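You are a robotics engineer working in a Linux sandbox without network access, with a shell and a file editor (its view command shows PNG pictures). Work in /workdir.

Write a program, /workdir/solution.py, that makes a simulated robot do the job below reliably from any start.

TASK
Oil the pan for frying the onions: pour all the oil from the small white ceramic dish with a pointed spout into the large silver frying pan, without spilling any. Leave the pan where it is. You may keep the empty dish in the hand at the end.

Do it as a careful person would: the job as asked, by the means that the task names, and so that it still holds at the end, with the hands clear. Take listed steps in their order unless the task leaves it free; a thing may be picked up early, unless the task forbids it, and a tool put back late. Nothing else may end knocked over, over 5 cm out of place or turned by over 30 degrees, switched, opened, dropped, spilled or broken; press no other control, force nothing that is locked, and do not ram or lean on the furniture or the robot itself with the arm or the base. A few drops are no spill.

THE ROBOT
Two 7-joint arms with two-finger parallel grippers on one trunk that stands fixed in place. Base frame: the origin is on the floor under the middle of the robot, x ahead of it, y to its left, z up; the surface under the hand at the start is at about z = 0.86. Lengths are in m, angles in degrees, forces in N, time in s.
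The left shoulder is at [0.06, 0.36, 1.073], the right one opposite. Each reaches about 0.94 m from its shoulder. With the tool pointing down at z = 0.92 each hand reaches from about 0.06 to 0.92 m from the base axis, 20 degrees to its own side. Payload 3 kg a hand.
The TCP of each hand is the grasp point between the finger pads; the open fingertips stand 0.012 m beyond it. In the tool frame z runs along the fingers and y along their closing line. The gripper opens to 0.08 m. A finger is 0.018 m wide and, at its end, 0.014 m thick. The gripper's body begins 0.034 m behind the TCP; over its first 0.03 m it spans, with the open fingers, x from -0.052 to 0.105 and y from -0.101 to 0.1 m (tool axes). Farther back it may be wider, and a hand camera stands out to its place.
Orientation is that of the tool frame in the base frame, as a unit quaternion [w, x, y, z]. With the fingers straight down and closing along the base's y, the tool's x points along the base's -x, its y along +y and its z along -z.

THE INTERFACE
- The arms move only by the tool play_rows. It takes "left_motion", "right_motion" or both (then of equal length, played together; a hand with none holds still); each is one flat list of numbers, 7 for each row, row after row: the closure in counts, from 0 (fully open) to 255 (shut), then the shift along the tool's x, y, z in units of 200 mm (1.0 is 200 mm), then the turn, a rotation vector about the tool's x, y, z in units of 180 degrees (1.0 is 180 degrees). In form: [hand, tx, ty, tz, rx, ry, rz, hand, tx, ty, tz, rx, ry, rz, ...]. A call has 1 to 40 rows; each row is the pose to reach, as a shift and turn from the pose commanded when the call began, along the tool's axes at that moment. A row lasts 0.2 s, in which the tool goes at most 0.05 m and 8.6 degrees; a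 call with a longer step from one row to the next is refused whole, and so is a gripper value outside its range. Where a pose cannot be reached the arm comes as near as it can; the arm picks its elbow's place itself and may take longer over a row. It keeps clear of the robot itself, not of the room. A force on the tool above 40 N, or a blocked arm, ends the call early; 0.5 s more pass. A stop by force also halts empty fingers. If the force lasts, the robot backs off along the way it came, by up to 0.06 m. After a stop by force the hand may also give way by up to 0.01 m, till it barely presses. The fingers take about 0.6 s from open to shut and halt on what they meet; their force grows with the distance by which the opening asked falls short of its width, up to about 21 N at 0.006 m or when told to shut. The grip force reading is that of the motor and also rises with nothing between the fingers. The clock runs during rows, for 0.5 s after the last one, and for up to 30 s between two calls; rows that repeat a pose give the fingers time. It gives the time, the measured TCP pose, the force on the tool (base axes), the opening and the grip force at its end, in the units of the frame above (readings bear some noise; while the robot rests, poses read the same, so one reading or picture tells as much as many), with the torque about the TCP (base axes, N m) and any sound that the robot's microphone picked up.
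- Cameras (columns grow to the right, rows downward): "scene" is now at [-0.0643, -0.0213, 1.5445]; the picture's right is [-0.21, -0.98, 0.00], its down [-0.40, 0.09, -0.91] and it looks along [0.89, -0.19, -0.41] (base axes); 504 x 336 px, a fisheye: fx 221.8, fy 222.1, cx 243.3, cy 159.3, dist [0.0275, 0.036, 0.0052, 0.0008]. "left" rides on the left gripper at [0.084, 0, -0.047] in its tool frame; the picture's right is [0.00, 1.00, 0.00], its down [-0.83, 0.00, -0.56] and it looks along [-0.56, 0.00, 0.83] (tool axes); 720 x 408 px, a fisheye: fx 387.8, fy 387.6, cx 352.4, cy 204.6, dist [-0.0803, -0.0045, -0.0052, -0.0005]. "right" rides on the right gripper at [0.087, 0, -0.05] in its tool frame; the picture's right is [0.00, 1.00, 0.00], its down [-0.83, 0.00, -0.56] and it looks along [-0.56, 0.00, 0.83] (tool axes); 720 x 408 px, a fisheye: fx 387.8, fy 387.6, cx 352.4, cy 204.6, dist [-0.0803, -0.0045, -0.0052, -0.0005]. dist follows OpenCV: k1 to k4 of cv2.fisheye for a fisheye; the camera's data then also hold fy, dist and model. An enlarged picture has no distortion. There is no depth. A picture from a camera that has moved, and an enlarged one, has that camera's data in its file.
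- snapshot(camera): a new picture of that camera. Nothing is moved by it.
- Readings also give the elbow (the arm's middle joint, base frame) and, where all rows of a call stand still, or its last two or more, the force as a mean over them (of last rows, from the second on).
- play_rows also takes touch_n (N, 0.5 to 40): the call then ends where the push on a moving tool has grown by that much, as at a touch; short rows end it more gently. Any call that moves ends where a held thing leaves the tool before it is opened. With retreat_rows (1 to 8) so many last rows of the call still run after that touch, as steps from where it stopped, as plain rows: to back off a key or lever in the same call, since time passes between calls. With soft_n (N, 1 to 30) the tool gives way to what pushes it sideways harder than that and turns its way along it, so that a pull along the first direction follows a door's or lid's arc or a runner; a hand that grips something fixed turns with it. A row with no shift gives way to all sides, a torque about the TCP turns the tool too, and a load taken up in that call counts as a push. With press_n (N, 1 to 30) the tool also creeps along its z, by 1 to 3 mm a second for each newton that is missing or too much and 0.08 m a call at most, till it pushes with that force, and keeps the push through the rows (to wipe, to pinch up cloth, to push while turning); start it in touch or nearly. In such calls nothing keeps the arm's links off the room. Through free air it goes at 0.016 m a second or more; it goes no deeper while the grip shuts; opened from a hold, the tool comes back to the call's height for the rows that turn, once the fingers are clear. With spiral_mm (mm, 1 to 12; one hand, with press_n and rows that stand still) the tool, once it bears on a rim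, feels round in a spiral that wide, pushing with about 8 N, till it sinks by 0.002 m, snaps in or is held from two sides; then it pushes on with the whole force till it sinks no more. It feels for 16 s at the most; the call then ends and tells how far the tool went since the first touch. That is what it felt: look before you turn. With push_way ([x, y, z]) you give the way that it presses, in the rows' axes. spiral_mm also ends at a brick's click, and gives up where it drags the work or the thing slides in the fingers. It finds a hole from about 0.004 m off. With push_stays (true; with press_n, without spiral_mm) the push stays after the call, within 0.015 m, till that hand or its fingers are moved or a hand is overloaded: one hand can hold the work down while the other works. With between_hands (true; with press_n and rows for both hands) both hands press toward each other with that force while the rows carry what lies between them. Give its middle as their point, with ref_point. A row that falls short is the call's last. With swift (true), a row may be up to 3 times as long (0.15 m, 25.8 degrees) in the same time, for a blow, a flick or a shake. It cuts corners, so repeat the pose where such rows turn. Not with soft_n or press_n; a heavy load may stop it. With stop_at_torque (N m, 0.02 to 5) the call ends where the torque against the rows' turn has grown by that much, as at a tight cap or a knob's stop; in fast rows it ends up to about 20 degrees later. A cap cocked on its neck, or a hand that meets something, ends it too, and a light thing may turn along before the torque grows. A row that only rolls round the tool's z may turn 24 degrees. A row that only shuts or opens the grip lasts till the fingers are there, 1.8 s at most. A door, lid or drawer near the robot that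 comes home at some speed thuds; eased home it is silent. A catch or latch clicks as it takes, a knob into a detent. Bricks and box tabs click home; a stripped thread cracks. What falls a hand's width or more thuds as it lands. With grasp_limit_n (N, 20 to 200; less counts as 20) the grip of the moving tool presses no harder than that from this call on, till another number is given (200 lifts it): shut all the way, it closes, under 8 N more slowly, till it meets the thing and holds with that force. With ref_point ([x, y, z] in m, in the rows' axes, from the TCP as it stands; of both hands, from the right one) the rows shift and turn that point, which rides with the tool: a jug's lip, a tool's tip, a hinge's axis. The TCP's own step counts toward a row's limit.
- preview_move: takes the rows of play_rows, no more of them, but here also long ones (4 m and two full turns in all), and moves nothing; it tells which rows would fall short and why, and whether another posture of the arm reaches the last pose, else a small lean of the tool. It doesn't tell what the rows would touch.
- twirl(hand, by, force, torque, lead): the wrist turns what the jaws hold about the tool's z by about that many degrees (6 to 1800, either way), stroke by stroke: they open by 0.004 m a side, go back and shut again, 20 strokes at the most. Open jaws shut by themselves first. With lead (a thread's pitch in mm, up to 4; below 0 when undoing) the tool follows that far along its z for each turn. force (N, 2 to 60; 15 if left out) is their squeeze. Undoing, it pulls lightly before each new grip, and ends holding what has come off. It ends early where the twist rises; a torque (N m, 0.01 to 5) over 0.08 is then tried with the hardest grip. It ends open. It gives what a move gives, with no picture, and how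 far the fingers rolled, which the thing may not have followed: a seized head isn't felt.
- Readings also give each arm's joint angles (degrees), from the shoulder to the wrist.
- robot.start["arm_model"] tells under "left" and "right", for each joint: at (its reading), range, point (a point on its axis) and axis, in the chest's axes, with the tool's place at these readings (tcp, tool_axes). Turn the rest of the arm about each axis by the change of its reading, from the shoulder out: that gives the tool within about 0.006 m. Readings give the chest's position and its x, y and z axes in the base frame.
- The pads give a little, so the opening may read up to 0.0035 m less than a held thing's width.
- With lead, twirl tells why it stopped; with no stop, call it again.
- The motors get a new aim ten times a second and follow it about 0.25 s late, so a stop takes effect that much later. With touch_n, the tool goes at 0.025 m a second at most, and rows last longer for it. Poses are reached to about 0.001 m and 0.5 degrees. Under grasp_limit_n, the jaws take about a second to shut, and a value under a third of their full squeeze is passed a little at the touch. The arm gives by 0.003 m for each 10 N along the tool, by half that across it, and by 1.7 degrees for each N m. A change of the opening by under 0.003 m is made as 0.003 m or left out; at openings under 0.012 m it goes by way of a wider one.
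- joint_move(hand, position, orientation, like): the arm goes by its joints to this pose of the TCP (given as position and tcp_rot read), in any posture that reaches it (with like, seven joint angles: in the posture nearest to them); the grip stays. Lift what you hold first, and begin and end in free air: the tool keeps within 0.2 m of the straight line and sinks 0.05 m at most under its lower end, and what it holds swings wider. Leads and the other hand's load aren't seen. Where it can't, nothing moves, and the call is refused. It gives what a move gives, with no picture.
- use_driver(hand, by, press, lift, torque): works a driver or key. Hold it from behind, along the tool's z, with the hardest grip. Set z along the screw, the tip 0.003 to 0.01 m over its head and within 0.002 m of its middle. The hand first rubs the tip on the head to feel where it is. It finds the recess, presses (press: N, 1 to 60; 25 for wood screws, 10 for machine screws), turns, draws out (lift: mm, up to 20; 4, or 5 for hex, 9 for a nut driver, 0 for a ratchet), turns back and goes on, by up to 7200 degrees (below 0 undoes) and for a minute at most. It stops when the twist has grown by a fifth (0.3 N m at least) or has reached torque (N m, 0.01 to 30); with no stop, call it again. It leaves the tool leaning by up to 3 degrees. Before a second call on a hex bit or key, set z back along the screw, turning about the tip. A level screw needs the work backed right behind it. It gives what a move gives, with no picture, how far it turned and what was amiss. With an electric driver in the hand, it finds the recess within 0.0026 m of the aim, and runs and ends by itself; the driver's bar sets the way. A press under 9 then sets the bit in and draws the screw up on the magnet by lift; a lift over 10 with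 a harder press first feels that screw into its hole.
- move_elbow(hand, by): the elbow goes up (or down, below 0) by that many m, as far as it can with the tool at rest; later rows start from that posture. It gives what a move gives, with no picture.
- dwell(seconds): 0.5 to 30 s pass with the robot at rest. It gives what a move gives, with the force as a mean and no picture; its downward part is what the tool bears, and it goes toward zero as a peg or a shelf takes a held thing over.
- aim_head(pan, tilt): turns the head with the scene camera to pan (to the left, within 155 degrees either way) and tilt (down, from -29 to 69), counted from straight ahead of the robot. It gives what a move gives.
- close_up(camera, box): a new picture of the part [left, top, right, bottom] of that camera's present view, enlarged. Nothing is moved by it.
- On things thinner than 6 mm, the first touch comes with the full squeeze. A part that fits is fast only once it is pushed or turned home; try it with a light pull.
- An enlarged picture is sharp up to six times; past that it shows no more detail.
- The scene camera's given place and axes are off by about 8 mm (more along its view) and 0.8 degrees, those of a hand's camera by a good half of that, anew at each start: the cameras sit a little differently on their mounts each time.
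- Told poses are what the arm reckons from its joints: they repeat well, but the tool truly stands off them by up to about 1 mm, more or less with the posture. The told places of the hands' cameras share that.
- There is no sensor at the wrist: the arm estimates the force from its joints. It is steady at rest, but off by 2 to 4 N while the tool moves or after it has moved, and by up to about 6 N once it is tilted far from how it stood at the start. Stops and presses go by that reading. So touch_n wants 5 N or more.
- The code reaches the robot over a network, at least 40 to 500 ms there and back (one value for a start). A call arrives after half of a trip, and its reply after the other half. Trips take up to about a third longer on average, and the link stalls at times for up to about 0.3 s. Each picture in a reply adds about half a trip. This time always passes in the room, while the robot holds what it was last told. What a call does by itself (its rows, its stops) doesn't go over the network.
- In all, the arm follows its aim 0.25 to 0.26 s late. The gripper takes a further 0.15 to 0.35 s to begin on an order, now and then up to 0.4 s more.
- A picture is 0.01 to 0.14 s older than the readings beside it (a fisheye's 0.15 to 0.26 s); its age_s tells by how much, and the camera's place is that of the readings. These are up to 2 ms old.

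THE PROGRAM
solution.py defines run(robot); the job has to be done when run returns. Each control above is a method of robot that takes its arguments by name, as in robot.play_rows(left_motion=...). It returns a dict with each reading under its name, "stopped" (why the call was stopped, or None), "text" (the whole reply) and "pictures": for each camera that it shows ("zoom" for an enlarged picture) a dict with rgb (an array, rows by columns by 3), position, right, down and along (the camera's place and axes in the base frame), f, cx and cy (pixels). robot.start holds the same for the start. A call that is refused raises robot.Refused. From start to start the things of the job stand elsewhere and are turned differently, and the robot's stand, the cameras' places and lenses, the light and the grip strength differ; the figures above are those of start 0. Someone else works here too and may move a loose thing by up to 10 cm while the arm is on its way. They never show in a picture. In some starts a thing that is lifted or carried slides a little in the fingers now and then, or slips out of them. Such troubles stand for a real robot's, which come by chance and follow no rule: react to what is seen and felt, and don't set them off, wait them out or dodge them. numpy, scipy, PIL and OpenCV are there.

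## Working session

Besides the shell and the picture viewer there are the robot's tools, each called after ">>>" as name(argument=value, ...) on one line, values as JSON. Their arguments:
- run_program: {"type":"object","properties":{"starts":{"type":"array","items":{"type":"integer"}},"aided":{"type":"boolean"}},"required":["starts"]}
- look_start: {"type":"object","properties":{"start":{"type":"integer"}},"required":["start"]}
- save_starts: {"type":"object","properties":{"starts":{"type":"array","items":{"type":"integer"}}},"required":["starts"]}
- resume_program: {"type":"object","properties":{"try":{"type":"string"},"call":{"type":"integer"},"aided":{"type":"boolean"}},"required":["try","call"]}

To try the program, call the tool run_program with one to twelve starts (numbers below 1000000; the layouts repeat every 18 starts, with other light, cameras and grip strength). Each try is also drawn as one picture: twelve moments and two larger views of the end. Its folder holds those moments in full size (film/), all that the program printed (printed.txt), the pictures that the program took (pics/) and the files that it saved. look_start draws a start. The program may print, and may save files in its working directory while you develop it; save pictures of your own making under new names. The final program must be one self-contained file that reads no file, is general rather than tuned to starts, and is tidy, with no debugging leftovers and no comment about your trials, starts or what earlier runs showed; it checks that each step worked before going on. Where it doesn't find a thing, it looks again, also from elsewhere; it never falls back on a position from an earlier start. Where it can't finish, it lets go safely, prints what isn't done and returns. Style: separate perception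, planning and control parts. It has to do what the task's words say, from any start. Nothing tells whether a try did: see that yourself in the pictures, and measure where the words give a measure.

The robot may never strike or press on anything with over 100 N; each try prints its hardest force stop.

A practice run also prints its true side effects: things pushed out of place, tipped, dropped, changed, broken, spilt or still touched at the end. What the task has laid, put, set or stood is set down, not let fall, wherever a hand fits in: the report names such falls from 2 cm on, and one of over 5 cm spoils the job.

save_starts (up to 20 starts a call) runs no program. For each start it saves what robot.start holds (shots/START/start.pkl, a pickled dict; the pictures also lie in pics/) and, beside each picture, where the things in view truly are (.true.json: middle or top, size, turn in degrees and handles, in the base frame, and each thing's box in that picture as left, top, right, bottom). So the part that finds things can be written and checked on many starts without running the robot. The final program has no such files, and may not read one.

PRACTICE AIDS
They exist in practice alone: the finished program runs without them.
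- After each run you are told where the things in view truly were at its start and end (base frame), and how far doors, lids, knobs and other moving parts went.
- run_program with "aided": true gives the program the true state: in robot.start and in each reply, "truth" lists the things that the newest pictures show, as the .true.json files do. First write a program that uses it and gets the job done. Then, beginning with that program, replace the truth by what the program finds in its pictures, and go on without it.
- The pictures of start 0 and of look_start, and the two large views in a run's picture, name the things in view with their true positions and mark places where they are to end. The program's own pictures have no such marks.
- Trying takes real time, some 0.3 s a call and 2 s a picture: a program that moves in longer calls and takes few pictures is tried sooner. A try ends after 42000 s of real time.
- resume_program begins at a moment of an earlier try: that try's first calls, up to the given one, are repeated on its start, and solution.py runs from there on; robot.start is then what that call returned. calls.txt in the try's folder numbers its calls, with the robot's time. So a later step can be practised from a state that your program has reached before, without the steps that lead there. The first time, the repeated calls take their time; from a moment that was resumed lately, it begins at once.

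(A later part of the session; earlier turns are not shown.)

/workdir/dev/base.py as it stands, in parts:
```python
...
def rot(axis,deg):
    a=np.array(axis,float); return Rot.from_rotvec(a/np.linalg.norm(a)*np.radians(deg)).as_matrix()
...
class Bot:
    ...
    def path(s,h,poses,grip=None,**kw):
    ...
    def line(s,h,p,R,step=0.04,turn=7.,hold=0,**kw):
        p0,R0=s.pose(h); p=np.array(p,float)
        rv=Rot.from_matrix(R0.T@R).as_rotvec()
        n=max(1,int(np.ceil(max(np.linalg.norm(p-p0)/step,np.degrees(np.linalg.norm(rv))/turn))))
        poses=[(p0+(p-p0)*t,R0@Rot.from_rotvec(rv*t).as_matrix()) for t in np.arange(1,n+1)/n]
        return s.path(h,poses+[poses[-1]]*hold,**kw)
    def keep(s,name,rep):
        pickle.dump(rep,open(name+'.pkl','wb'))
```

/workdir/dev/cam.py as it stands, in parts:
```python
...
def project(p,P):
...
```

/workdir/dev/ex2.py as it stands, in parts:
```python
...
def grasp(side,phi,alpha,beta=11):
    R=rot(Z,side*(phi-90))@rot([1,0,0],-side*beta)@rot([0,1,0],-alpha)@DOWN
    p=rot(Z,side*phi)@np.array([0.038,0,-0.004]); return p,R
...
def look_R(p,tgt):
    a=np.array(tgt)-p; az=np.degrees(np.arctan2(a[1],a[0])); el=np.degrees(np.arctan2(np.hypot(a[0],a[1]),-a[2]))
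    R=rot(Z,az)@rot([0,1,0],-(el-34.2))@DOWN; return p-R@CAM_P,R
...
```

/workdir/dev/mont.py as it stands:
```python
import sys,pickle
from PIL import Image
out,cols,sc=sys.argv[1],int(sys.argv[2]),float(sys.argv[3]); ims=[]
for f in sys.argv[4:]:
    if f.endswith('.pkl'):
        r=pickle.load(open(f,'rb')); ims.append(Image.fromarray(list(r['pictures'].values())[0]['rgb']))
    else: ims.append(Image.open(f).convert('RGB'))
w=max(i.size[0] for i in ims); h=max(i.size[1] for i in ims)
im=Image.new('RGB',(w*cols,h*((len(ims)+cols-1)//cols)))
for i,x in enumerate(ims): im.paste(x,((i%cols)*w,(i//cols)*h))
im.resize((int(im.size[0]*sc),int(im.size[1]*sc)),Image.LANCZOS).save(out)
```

View /workdir/pics/t.png

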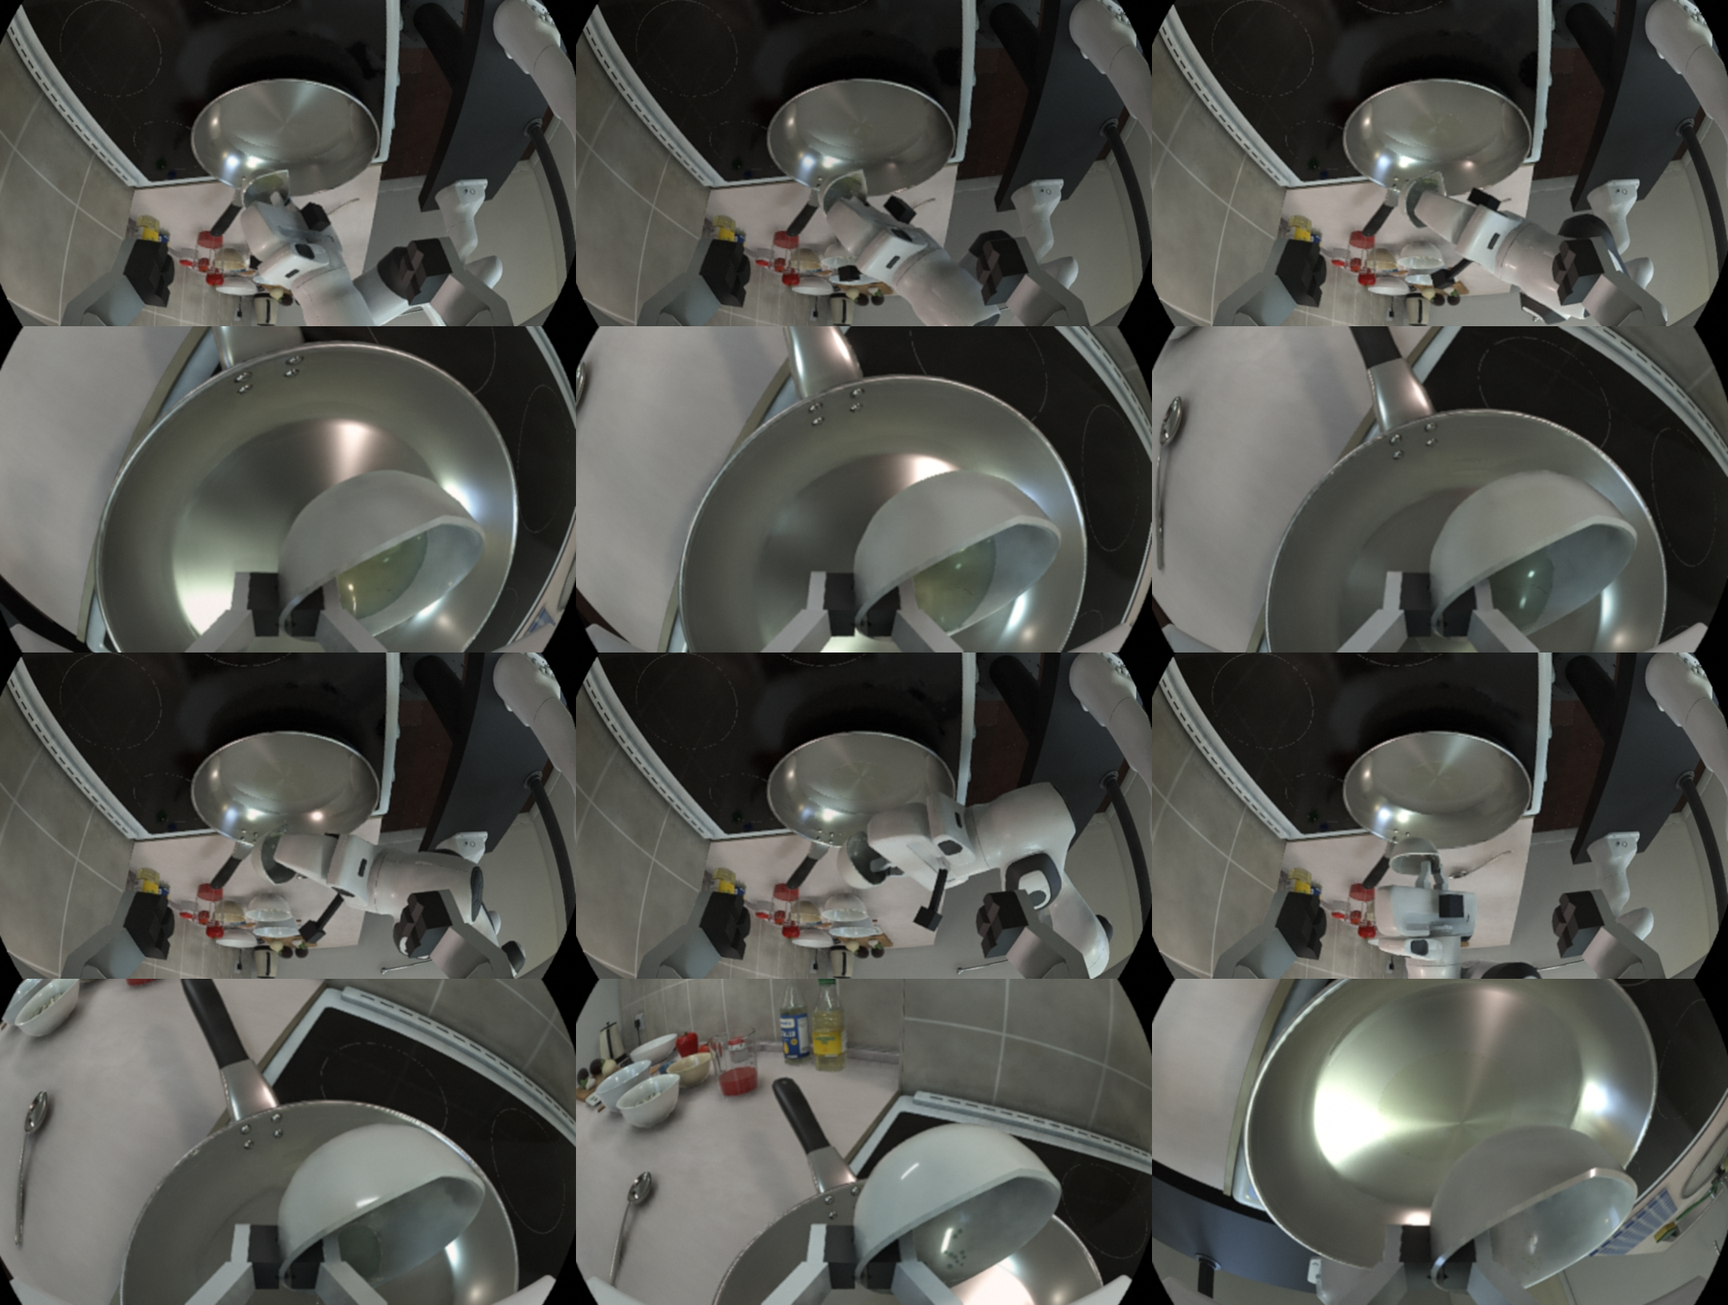

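```bash
cd /workdir; cat runs/004_start36/calls.txt | tr '\n' ';'; cat > solution.py <<'E'
def run(robot):
    pass
E
cd runs; python3 ../dev/mont.py ../pics/t.png 3 0.7 004_start18/lift_left.pkl 004_start36/lift_left.pkl 004_start54/lift_left.pkl 004_start18/carry_left.pkl 004_start36/carry_left.pkl 004_start54/carry_left.pkl 004_start18/pour45_left.pkl 004_start36/pour45_left.pkl 004_start54/pour45_left.pkl
```

```text
1 2.2 s play_rows;2 5.4 s play_rows;3 6.8 s aim_head;4 12.0 s play_rows;5 14.3 s play_rows;6 16.1 s play_rows;7 18.8 s play_rows;8 19.1 s snapshot;9 24.9 s play_rows;10 25.2 s snapshot;11 25.6 s snapshot;12 30.0 s play_rows;13 30.3 s snapshot;14 30.6 s snapshot;15 33.5 s play_rows;16 33.8 s snapshot;17 34.2 s snapshot;18 37.0 s play_rows;19 37.3 s snapshot;20 37.7 s snapshot;21 40.6 s play_rows;22 40.8 s snapshot;23 41.2 s snapshot;24 44.0 s play_rows;25 44.3 s snapshot;26 44.7 s snapshot;27 47.2 s play_rows;28 47.4 s snapshot;29 47.8 s snapshot;30 51.6 s dwell;31 56.4 s play_rows;32 56.6 s snapshot;33 57.0 s snapshot;34 57.4 s snapshot;
```

View /workdir/pics/t.png

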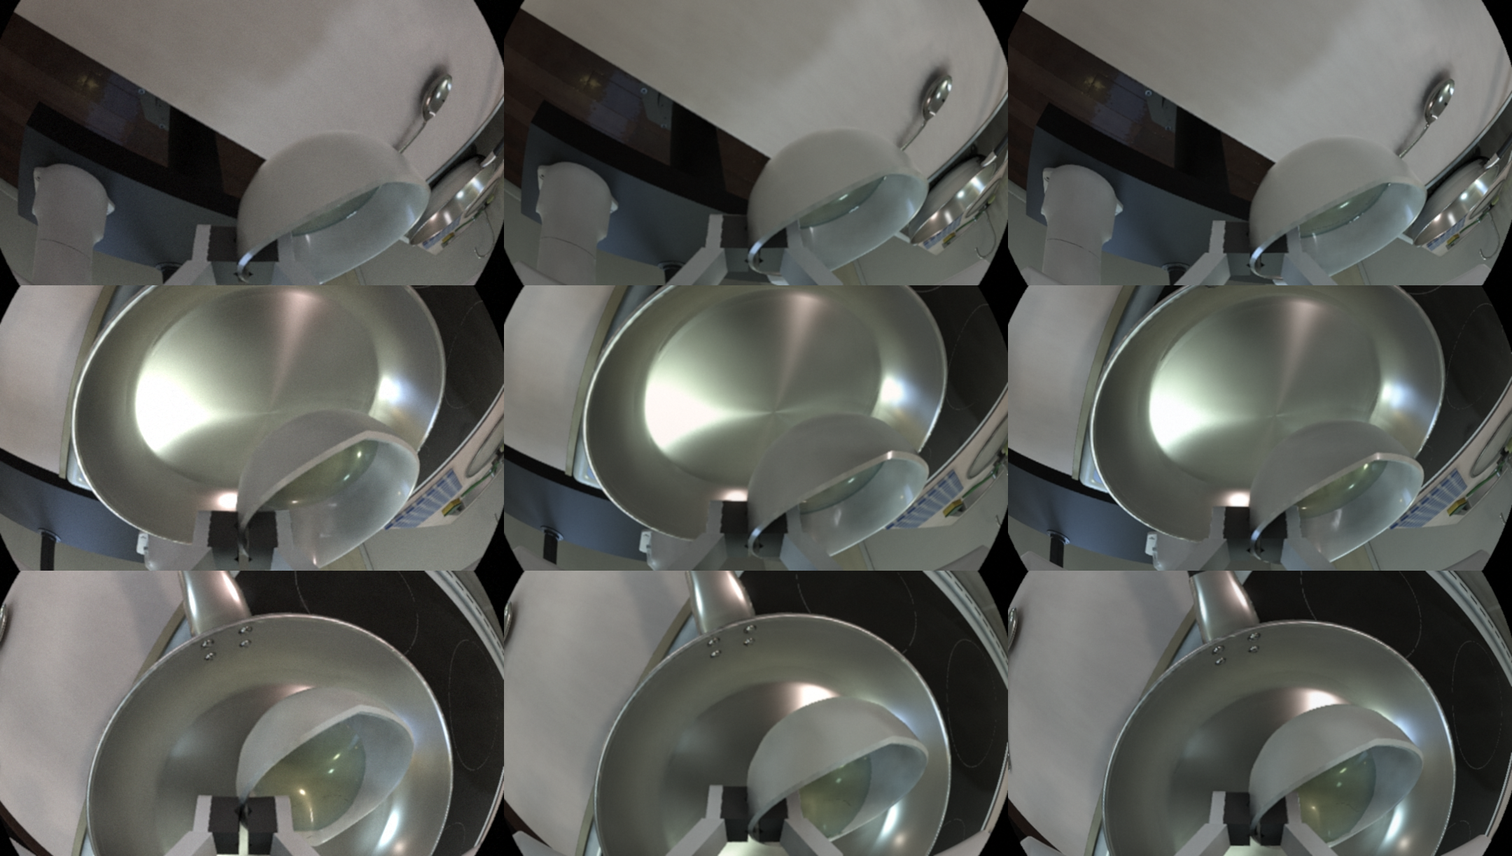

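>>> resume_program(try="004_start36", call=18)

```text
start 36: the program ran to its end; ended at 37 s after 0 calls; force stops 0; side effects: spilled 2 ml, and the words allow no drop; something was spilt; picture: runs/005_start36/film.png
truly, at the start (base frame, m): oil dish middle [0.463, 0.31, 0.88], turned -135.0 degrees; frying pan middle [0.639, -0.157, 0.905], turned 50.0 degrees; onion bowl middle [0.735, 0.345, 0.895], turned -78.0 degrees; hood filter flap middle [0.684, -0.382, 1.551], turned to 0.2 degrees (shut 0.0, open 80.0); tablespoon middle [0.527, 0.116, 0.869], turned 31.0 degrees; tomato jug middle [0.905, 0.245, 0.92], turned 75.0 degrees
truly, at the end (base frame, m): oil dish middle [0.606, -0.2, 0.977], turned -148.0 degrees; frying pan middle [0.639, -0.157, 0.905], turned 50.0 degrees; oven temperature knob middle [0.382, -0.157, 0.811], turned to 0.0 degrees (shut 0.0, open 250.0); oven mode knob middle [0.382, -0.272, 0.811], turned to 0.0 degrees (shut 0.0, open 120.0); tablespoon middle [0.527, 0.116, 0.869], turned 31.0 degrees; front left ring knob middle [0.382, -0.388, 0.811], turned to 270.0 degrees (shut 270.0, open 0.0); top narrow drawer middle [0.6, 0.081, 0.735], slid to 0.0 (shut 0.0, open 0.38); back left ring knob middle [0.382, -0.46, 0.811], turned to 270.0 degrees (shut 270.0, open 0.0); back right ring knob middle [0.382, -0.532, 0.811], turned to 270.0 degrees (shut 270.0, open 0.0); front right ring knob middle [0.382, -0.604, 0.811], turned to 270.0 degrees (shut 270.0, open 0.0); hood light button middle [0.503, -0.498, 1.607], slid to -0.0 (shut 0.0, open 0.004); hood filter flap middle [0.684, -0.382, 1.551], turned to 0.2 degrees (shut 0.0, open 80.0); hood fan button middle [0.503, -0.6, 1.607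], slid to -0.0 (shut 0.0, open 0.004)
truly, parts that move: hood filter flap turns from 0 (shut) to 80 (open) degrees: 0.2 at the start, 0.2 to 0.2 on the way, 0.2 at the end; hood light button slides from 0 (shut) to 4 (open) mm: -0 at the start, -0 to -0 on the way, -0 at the end; hood fan button slides from 0 (shut) to 4 (open) mm: -0 at the start, -0 to -0 on the way, -0 at the end; back left ring knob turns from 270 (shut) to 0 (open) degrees: 270 at the start, 270 to 270 on the way, 270 at the end; front left ring knob turns from 270 (shut) to 0 (open) degrees: 270 at the start, 270 to 270 on the way, 270 at the end; back right ring knob turns from 270 (shut) to 0 (open) degrees: 270 at the start, 270 to 270 on the way, 270 at the end; front right ring knob turns from 270 (shut) to 0 (open) degrees: 270 at the start, 270 to 270 on the way, 270 at the end; top narrow drawer slides from 0 (shut) to 380 (open) mm: 0 at the start, 0 to 0 on the way, 0 at the end
```

```bash
cd /workdir/runs; ls 004_start36/film; python3 - <<E
import pickle,numpy as np,cv2
def L(f): return list(pickle.load(open(f,'rb'))['pictures'].values())[0]['rgb']
rows=[]
for s in (36,18):
  a=L(f'004_start{s}/carry_right.pkl'); b=L(f'004_start{s}/back_right.pkl')
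  d=np.clip(128+4*(cv2.GaussianBlur(b.astype('f4'),(0,0),1)-cv2.GaussianBlur(a.astype('f4'),(0,0),1)),0,255).astype('u1')
  a2=L(f'004_start{s}/carry_left.pkl'); b2=L(f'004_start{s}/back_left.pkl')
  rows.append(np.hstack([b,d,b2]))
cv2.imwrite('../pics/t.png',np.vstack(rows)[...,::-1])
E
```

```text
00_0s.png
01_5s.png
02_12s.png
03_19s.png
04_25s.png
05_30s.png
06_37s.png
07_44s.png
08_52s.png
09_57s.png
10_57s.png
11_58s.png
```

View /workdir/pics/t.png

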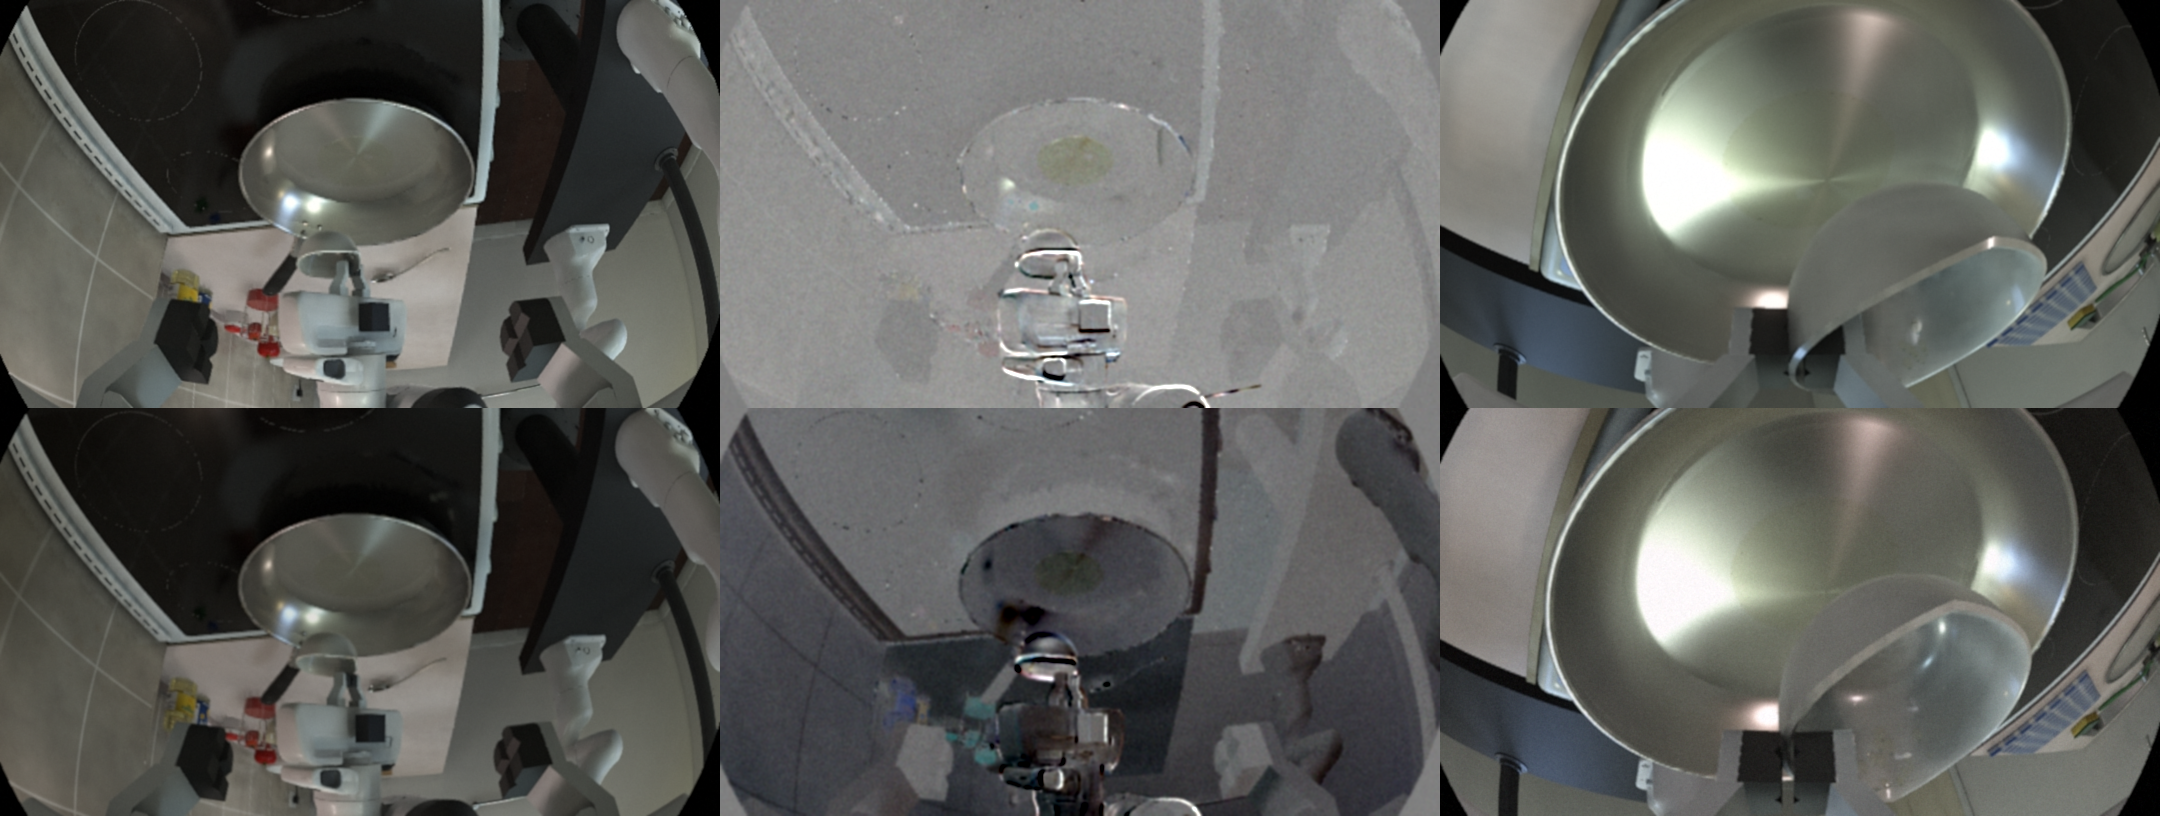

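```bash
cd /workdir; python3 - <<E
s=open('dev/ex2.py').read()
open('dev/base2.py','w').write(open('dev/base.py').read()+s[:s.index('def run')])
E
cat > dev/ex3.py <<'E'
def run(robot):
    b=Bot(robot); b.grip['left']=255
    b.last=robot.dwell(seconds=0.5)
    pan=np.array([0.573,-0.2355]); gp,gR=grasp(-1,90,10); D1=rot(Z,-145); tip=np.r_[pan+[0,0.01],1.0]
    b.line('right',*look_R(np.array([0.70,-0.52,1.06]),np.r_[pan,0.93]))
    def at(th):
        D=D1@rot([0,1,0],th); t=tip.copy(); t[2]=np.interp(th,[0,30,70,100],[1.0,0.945,0.945,0.96]); return t+D@(gp-[.054,0,0]),D@gR
    last=0
    for th in (30,45,53,60,68,75,83,90,100):
        b.path('left',[at(a) for a in np.linspace(last,th,int((th-last)/4)+1)[1:]]); last=th
        b.keep(f'z{th}',robot.close_up(camera='right',box=[242,110,462,330]))
E
cat dev/base2.py dev/ex3.py > solution.py
```

```text
(no output)
```

>>> resume_program(try="004_start36", call=9)

```text
start 36: the program ran to its end; ended at 43 s after 20 calls; force stops 0; side effects: spilled 3 ml, and the words allow no drop; something was spilt; picture: runs/006_start36/film.png
truly, at the start (base frame, m): oil dish middle [0.463, 0.31, 0.88], turned -135.0 degrees; frying pan middle [0.639, -0.157, 0.905], turned 50.0 degrees; onion bowl middle [0.735, 0.345, 0.895], turned -78.0 degrees; hood filter flap middle [0.684, -0.382, 1.551], turned to 0.2 degrees (shut 0.0, open 80.0); tablespoon middle [0.527, 0.116, 0.869], turned 31.0 degrees; tomato jug middle [0.905, 0.245, 0.92], turned 75.0 degrees
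truly, at the end (base frame, m): oil dish middle [0.581, -0.218, 1.011], turned 41.0 degrees; frying pan middle [0.639, -0.157, 0.905], turned 50.0 degrees; oven temperature knob middle [0.382, -0.157, 0.811], turned to 0.0 degrees (shut 0.0, open 250.0); oven mode knob middle [0.382, -0.272, 0.811], turned to 0.0 degrees (shut 0.0, open 120.0); front left ring knob middle [0.382, -0.388, 0.811], turned to 270.0 degrees (shut 270.0, open 0.0); tablespoon middle [0.527, 0.116, 0.869], turned 31.0 degrees; back left ring knob middle [0.382, -0.46, 0.811], turned to 270.0 degrees (shut 270.0, open 0.0); back right ring knob middle [0.382, -0.532, 0.811], turned to 270.0 degrees (shut 270.0, open 0.0)
truly, parts that move: hood filter flap turns from 0 (shut) to 80 (open) degrees: 0.2 at the start, 0.2 to 0.2 on the way, 0.2 at the end; hood light button slides from 0 (shut) to 4 (open) mm: -0 at the start, -0 to -0 on the way, -0 at the end; hood fan button slides from 0 (shut) to 4 (open) mm: -0 at the start, -0 to -0 on the way, -0 at the end; back left ring knob turns from 270 (shut) to 0 (open) degrees: 270 at the start, 270 to 270 on the way, 270 at the end; front left ring knob turns from 270 (shut) to 0 (open) degrees: 270 at the start, 270 to 270 on the way, 270 at the end; back right ring knob turns from 270 (shut) to 0 (open) degrees: 270 at the start, 270 to 270 on the way, 270 at the end; front right ring knob turns from 270 (shut) to 0 (open) degrees: 270 at the start, 270 to 270 on the way, 270 at the end; top narrow drawer slides from 0 (shut) to 380 (open) mm: 0 at the start, 0 to 0 on the way, 0 at the end
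```

```bash
cd /workdir/runs/006*; python3 ../../dev/mont.py ../../pics/t.png 3 0.7 z30.pkl z45.pkl z53.pkl z60.pkl z68.pkl z75.pkl z83.pkl z90.pkl z100.pkl
```

```text
(no output)
```

View /workdir/pics/t.png

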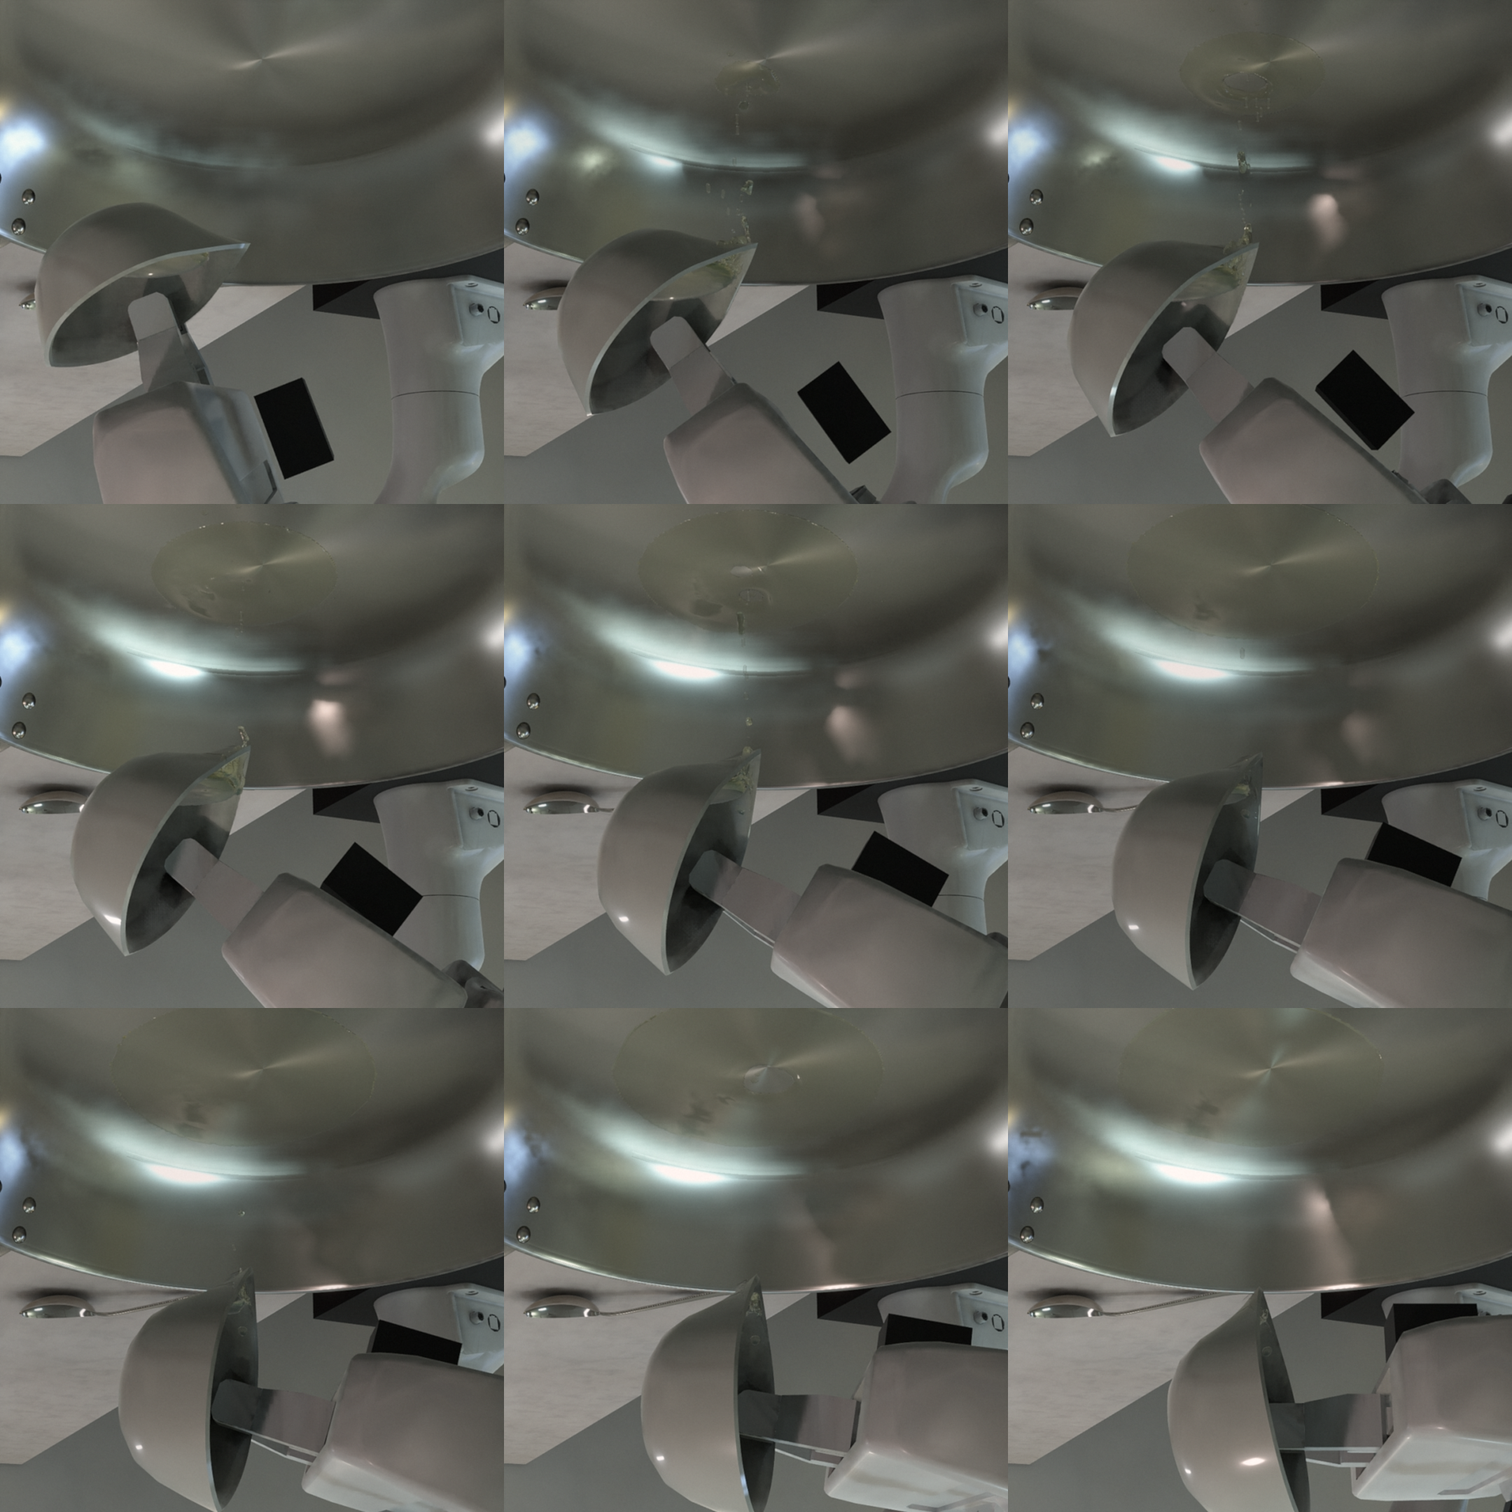

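```bash
cd /workdir; ls runs; cat > dev/ex4.py <<'E'
def run(robot):
    b=Bot(robot); b.grip['left']=255
    b.last=robot.dwell(seconds=0.5)
    pan=np.array([0.573,-0.2355]); gp,gR=grasp(-1,90,10); D1=rot(Z,-145); tip=np.r_[pan+[0,0.01],1.0]
    b.line('right',*look_R(np.array([0.70,-0.52,1.06]),np.r_[pan,0.93]))
    def at(th):
        D=D1@rot([0,1,0],th); t=tip.copy(); t[2]=np.interp(th,HT,HZ); return t+D@(gp-[.054,0,0]),D@gR
    b.path('left',[at(a) for a in np.linspace(0,TH0,7)[1:]])
    b.path('left',[at(a) for a in ANG])
    b.keep('z0',robot.close_up(camera='right',box=[242,110,462,330]))
    robot.dwell(seconds=3)
    b.keep('z1',robot.close_up(camera='right',box=[242,110,462,330]))
    b.keep('l1',robot.snapshot(camera='left'))
E
(cat dev/base2.py; echo "HT=[0,20,70,100]; HZ=[1.0,0.945,0.945,0.96]; TH0=20; ANG=np.linspace(20,100,11)[1:]"; cat dev/ex4.py) > solution.py
```

```text
002_start0
003_start0
004_start18
004_start36
004_start54
005_start36
006_start36
```

>>> resume_program(try="004_start36", call=9)

```text
start 36: the program ran to its end; ended at 38 s after 8 calls; force stops 0; side effects: none; picture: runs/007_start36/film.png
truly, at the start (base frame, m): oil dish middle [0.463, 0.31, 0.88], turned -135.0 degrees; frying pan middle [0.639, -0.157, 0.905], turned 50.0 degrees; onion bowl middle [0.735, 0.345, 0.895], turned -78.0 degrees; hood filter flap middle [0.684, -0.382, 1.551], turned to 0.2 degrees (shut 0.0, open 80.0); tablespoon middle [0.527, 0.116, 0.869], turned 31.0 degrees; tomato jug middle [0.905, 0.245, 0.92], turned 75.0 degrees
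truly, at the end (base frame, m): oil dish middle [0.581, -0.219, 1.013], turned 42.0 degrees; frying pan middle [0.639, -0.157, 0.905], turned 50.0 degrees; front left ring knob middle [0.382, -0.388, 0.811], turned to 270.0 degrees (shut 270.0, open 0.0); tablespoon middle [0.527, 0.116, 0.869], turned 31.0 degrees; back left ring knob middle [0.382, -0.46, 0.811], turned to 270.0 degrees (shut 270.0, open 0.0); back right ring knob middle [0.382, -0.532, 0.811], turned to 270.0 degrees (shut 270.0, open 0.0)
truly, parts that move: hood filter flap turns from 0 (shut) to 80 (open) degrees: 0.2 at the start, 0.2 to 0.2 on the way, 0.2 at the end; oven temperature knob turns from 0 (shut) to 250 (open) degrees: 0 at the start, 0 to 0 on the way, 0 at the end; oven mode knob turns from 0 (shut) to 120 (open) degrees: 0 at the start, 0 to 0 on the way, 0 at the end; top narrow drawer slides from 0 (shut) to 380 (open) mm: 0 at the start, 0 to 0 on the way, 0 at the end; front left ring knob turns from 270 (shut) to 0 (open) degrees: 270 at the start, 270 to 270 on the way, 270 at the end; back right ring knob turns from 270 (shut) to 0 (open) degrees: 270 at the start, 270 to 270 on the way, 270 at the end; back left ring knob turns from 270 (shut) to 0 (open) degrees: 270 at the start, 270 to 270 on the way, 270 at the end; front right ring knob turns from 270 (shut) to 0 (open) degrees: 270 at the start, 270 to 270 on the way, 270 at the end
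```

```bash
cd /workdir/runs; python3 ../dev/mont.py ../pics/t.png 3 0.8 006_start36/z100.pkl 007_start36/z0.pkl 007_start36/z1.pkl; cd ..; (cat dev/base2.py; echo "HT=[0,20,70,100]; HZ=[1.0,0.945,0.945,0.96]; TH0=20; ANG=np.linspace(20,100,21)[1:]"; cat dev/ex4.py) > solution.py
```

```text
(no output)
```

View /workdir/pics/t.png

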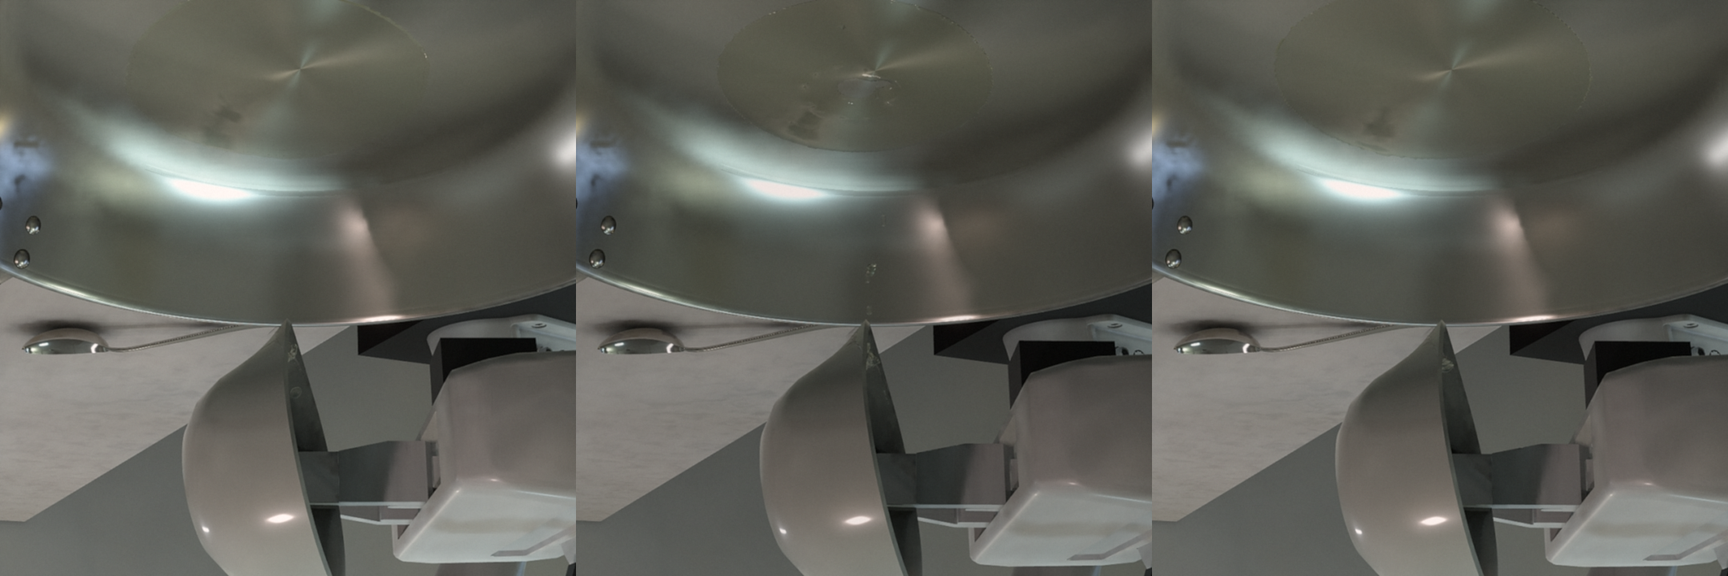

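>>> resume_program(try="004_start36", call=9)

```text
start 36: the program ran to its end; ended at 40 s after 8 calls; force stops 0; side effects: none; picture: runs/008_start36/film.png
truly, at the start (base frame, m): oil dish middle [0.463, 0.31, 0.88], turned -135.0 degrees; frying pan middle [0.639, -0.157, 0.905], turned 50.0 degrees; onion bowl middle [0.735, 0.345, 0.895], turned -78.0 degrees; hood filter flap middle [0.684, -0.382, 1.551], turned to 0.2 degrees (shut 0.0, open 80.0); tablespoon middle [0.527, 0.116, 0.869], turned 31.0 degrees; tomato jug middle [0.905, 0.245, 0.92], turned 75.0 degrees
truly, at the end (base frame, m): oil dish middle [0.581, -0.218, 1.012], turned 41.0 degrees; frying pan middle [0.639, -0.157, 0.905], turned 50.0 degrees; front left ring knob middle [0.382, -0.388, 0.811], turned to 270.0 degrees (shut 270.0, open 0.0); tablespoon middle [0.527, 0.116, 0.869], turned 31.0 degrees; back left ring knob middle [0.382, -0.46, 0.811], turned to 270.0 degrees (shut 270.0, open 0.0); back right ring knob middle [0.382, -0.532, 0.811], turned to 270.0 degrees (shut 270.0, open 0.0)
truly, parts that move: hood filter flap turns from 0 (shut) to 80 (open) degrees: 0.2 at the start, 0.2 to 0.2 on the way, 0.2 at the end; oven temperature knob turns from 0 (shut) to 250 (open) degrees: 0 at the start, 0 to 0 on the way, 0 at the end; oven mode knob turns from 0 (shut) to 120 (open) degrees: 0 at the start, 0 to 0 on the way, 0 at the end; top narrow drawer slides from 0 (shut) to 380 (open) mm: 0 at the start, 0 to 0 on the way, 0 at the end; front left ring knob turns from 270 (shut) to 0 (open) degrees: 270 at the start, 270 to 270 on the way, 270 at the end; back right ring knob turns from 270 (shut) to 0 (open) degrees: 270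 at the start, 270 to 270 on the way, 270 at the end; back left ring knob turns from 270 (shut) to 0 (open) degrees: 270 at the start, 270 to 270 on the way, 270 at the end; front right ring knob turns from 270 (shut) to 0 (open) degrees: 270 at the start, 270 to 270 on the way, 270 at the end
```

```bash
cd /workdir; (cat dev/base2.py; echo "HT=[0,20,70,100]; HZ=[1.0,0.945,0.945,0.96]; TH0=20; ANG=np.linspace(20,100,81)[1:]"; cat dev/ex4.py) > solution.py
```

```text
(no output)
```

>>> resume_program(try="004_start36", call=9)

```text
start 36: the program ran to its end; ended at 53 s after 9 calls; force stops 0; side effects: spilled 6 ml or g; spilled 6 ml, and the words allow no drop; something was spilt; picture: runs/009_start36/film.png
truly, at the start (base frame, m): oil dish middle [0.463, 0.31, 0.88], turned -135.0 degrees; frying pan middle [0.639, -0.157, 0.905], turned 50.0 degrees; onion bowl middle [0.735, 0.345, 0.895], turned -78.0 degrees; hood filter flap middle [0.684, -0.382, 1.551], turned to 0.2 degrees (shut 0.0, open 80.0); tablespoon middle [0.527, 0.116, 0.869], turned 31.0 degrees; tomato jug middle [0.905, 0.245, 0.92], turned 75.0 degrees
truly, at the end (base frame, m): oil dish middle [0.581, -0.219, 1.011], turned 40.0 degrees; frying pan middle [0.639, -0.157, 0.905], turned 50.0 degrees; front left ring knob middle [0.382, -0.388, 0.811], turned to 270.0 degrees (shut 270.0, open 0.0); tablespoon middle [0.527, 0.116, 0.869], turned 31.0 degrees; back left ring knob middle [0.382, -0.46, 0.811], turned to 270.0 degrees (shut 270.0, open 0.0); back right ring knob middle [0.382, -0.532, 0.811], turned to 270.0 degrees (shut 270.0, open 0.0)
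truly, parts that move: hood filter flap turns from 0 (shut) to 80 (open) degrees: 0.2 at the start, 0.2 to 0.2 on the way, 0.2 at the end; oven temperature knob turns from 0 (shut) to 250 (open) degrees: 0 at the start, 0 to 0 on the way, 0 at the end; oven mode knob turns from 0 (shut) to 120 (open) degrees: 0 at the start, 0 to 0 on the way, 0 at the end; top narrow drawer slides from 0 (shut) to 380 (open) mm: 0 at the start, 0 to 0 on the way, 0 at the end; front left ring knob turns from 270 (shut) to 0 (open) degrees: 270 at the start, 270 to 270 on the way, 270 at the end; back right ring knob turns from 270 (shut) to 0 (open) degrees: 270 at the start, 270 to 270 on the way, 270 at the end; back left ring knob turns from 270 (shut) to 0 (open) degrees: 270 at the start, 270 to 270 on the way, 270 at the end; front right ring knob turns from 270 (shut) to 0 (open) degrees: 270 at the start, 270 to 270 on the way, 270 at the end
```

```bash
cd /workdir; (cat dev/base2.py; echo "HT=[0,20,40,70,100]; HZ=[1.0,0.93,0.905,0.905,0.95]; TH0=20; ANG=np.linspace(20,100,81)[1:]"; cat dev/ex4.py) > solution.py
```

```text
(no output)
```

>>> resume_program(try="004_start36", call=9)

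```text
start 36: the program ran to its end; ended at 53 s after 9 calls; force stops 0; side effects: spilled 1 ml, and the words allow no drop; picture: runs/010_start36/film.png
truly, at the start (base frame, m): oil dish middle [0.463, 0.31, 0.88], turned -135.0 degrees; frying pan middle [0.639, -0.157, 0.905], turned 50.0 degrees; onion bowl middle [0.735, 0.345, 0.895], turned -78.0 degrees; hood filter flap middle [0.684, -0.382, 1.551], turned to 0.2 degrees (shut 0.0, open 80.0); tablespoon middle [0.527, 0.116, 0.869], turned 31.0 degrees; tomato jug middle [0.905, 0.245, 0.92], turned 75.0 degrees
truly, at the end (base frame, m): oil dish middle [0.582, -0.219, 1.001], turned 42.0 degrees; frying pan middle [0.639, -0.157, 0.905], turned 50.0 degrees; front left ring knob middle [0.382, -0.388, 0.811], turned to 270.0 degrees (shut 270.0, open 0.0); tablespoon middle [0.527, 0.116, 0.869], turned 31.0 degrees; back left ring knob middle [0.382, -0.46, 0.811], turned to 270.0 degrees (shut 270.0, open 0.0); back right ring knob middle [0.382, -0.532, 0.811], turned to 270.0 degrees (shut 270.0, open 0.0)
truly, parts that move: hood filter flap turns from 0 (shut) to 80 (open) degrees: 0.2 at the start, 0.2 to 0.2 on the way, 0.2 at the end; oven temperature knob turns from 0 (shut) to 250 (open) degrees: 0 at the start, 0 to 0 on the way, 0 at the end; oven mode knob turns from 0 (shut) to 120 (open) degrees: 0 at the start, 0 to 0 on the way, 0 at the end; top narrow drawer slides from 0 (shut) to 380 (open) mm: 0 at the start, 0 to 0 on the way, 0 at the end; front left ring knob turns from 270 (shut) to 0 (open) degrees: 270 at the start, 270 to 270 on the way, 270 at the end; back right ring knob turns from 270 (shut) to 0 (open) degrees: 270 at the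 start, 270 to 270 on the way, 270 at the end; back left ring knob turns from 270 (shut) to 0 (open) degrees: 270 at the start, 270 to 270 on the way, 270 at the end; front right ring knob turns from 270 (shut) to 0 (open) degrees: 270 at the start, 270 to 270 on the way, 270 at the end
```

```bash
cd /workdir; cat > dev/geo4.py <<'E'
import sys; sys.path.insert(0,'dev')
from cam import *
from scipy import ndimage as ndi
A,x=pickle.load(open('dev/adj.pkl','rb'))
mid=(x[6:9]+x[9:12])/2; sd=(x[6:9]-x[9:12]); sd[2]=0; sd/=np.linalg.norm(sd); n=np.cross([0,0,1],sd)
c=mid-0.0048*sd
p=A[0]; im=ndi.gaussian_filter(np.log(p['rgb'].astype(float)+5),(1.5,1.5,0))
guess=lambda a: np.interp(a,[0,10,20,30,45,60,150,165,180],[53.3,47.5,43.8,41.3,40,39.8,40.5,41.7,43.7])
out=[]
for a in list(range(0,50,5))+list(range(50,181,10)):
    rr=[]
    for sg in (1,-1):
        r=(guess(a)+np.arange(-2,2,.05))/1000; prof=0
        for da in (-.7,0,.7) if 0<a<180 else (0,):
            d=np.cos(np.radians(a+da))*sd+sg*np.sin(np.radians(a+da))*n
            uv=project(p,c+r[:,None]*d); prof=prof+ndi.map_coordinates(im.mean(2),[uv[:,1],uv[:,0]],order=1)
        rr.append(r[np.argmin(np.gradient(prof))]*1000)
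    out.append((a,round(float(np.mean(rr)),1),round(float(rr[0]-rr[1]),1)))
print(out)
E
python3 dev/geo4.py
cat > dev/geo5.py <<'E'
import sys,json; sys.path.insert(0,'dev')
from cam import *
# pan: radial profile in views rectified at several heights, true centre
from scipy import ndimage as ndi
acc={}
for s in range(18):
    st=pickle.load(open(f'shots/{s}/start.pkl','rb')); t=[t for t in json.load(open(f'shots/{s}/pics/000_scene.true.json'))['things'] if t['name']=='frying pan'][0]
    c=np.array(t['centre'][:2])-0.1025*np.array([np.cos(np.radians(50)),np.sin(np.radians(50))])
    for cam in ('scene','right'):
        p=st['pictures'][cam]; g=ndi.gaussian_filter(np.log(p['rgb'].mean(2)+10),1)
        a=np.radians(np.arange(90,370,4)); d=np.c_[np.cos(a),np.sin(a)]
        for z in np.arange(0.895,0.935,0.004):
            for r in np.arange(0.136,0.156,0.002):
                v=[]
                for dr in (-.002,.002):
                    uv=project(p,np.c_[c+(r+dr)*d,np.full(len(a),z)]); v.append(ndi.map_coordinates(g,[uv[:,1],uv[:,0]],order=1,mode='nearest'))
                acc.setdefault(cam,{}).setdefault((round(z,3),round(r,3)),[]).append(np.mean(v[0]-v[1]))
for cam in acc:
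    b=sorted(acc[cam].items(),key=lambda kv:-np.mean(kv[1]))[:4]; print(cam,[(float(k[0]),float(k[1]),round(float(np.mean(v)),3)) for k,v in b])
ims=[]
for s in (0,5):
    st=pickle.load(open(f'shots/{s}/start.pkl','rb')); t=[t for t in json.load(open(f'shots/{s}/pics/000_scene.true.json'))['things'] if t['name']=='frying pan'][0]
    e=np.array([np.cos(np.radians(50)),np.sin(np.radians(50)),0]); n=np.cross([0,0,1],e); c=np.array(t['centre'])-0.1025*e
    row=[]
    for z in (0.865,0.935):
        c[2]=z; P=c+np.arange(-200,400)[None,:,None]*1e-3*e+np.arange(-175,175)[:,None,None]*1e-3*n
        p=st['pictures']['right']; uv=project(p,P).astype('f4'); im=cv2.remap(p['rgb'],uv[...,0],uv[...,1],1)
        for k in range(0,600,50): cv2.line(im,(k,165),(k,185),(255,0,0),1)
        row.append(im)
    ims.append(np.hstack(row))
cv2.imwrite('pics/t.png',np.vstack(ims)[...,::-1])
E
python3 dev/geo5.py
```

```text
[(0, 53.6, 0.0), (5, 50.7, 0.8), (10, 48.2, 0.3), (15, 45.8, -0.1), (20, 44.0, 0.3), (25, 42.4, 0.1), (30, 41.3, 0.2), (35, 40.6, 0.3), (40, 40.1, 0.1), (45, 40.0, 0.2), (50, 40.0, 0.2), (60, 39.4, -1.0), (70, 39.9, 0.2), (80, 39.9, 0.2), (90, 39.8, 0.2), (100, 39.8, 0.2), (110, 39.7, 0.2), (120, 39.7, 0.1), (130, 39.6, 0.2), (140, 39.6, 0.2), (150, 39.9, 0.1), (160, 40.6, 0.1), (170, 41.8, 0.1), (180, 43.5, 0.0)]
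scene [(0.919, 0.152, 0.184), (0.919, 0.15, 0.181), (0.915, 0.15, 0.179), (0.915, 0.148, 0.176)]
right [(0.923, 0.148, 0.48), (0.923, 0.15, 0.46), (0.919, 0.15, 0.41), (0.919, 0.148, 0.387)]
```

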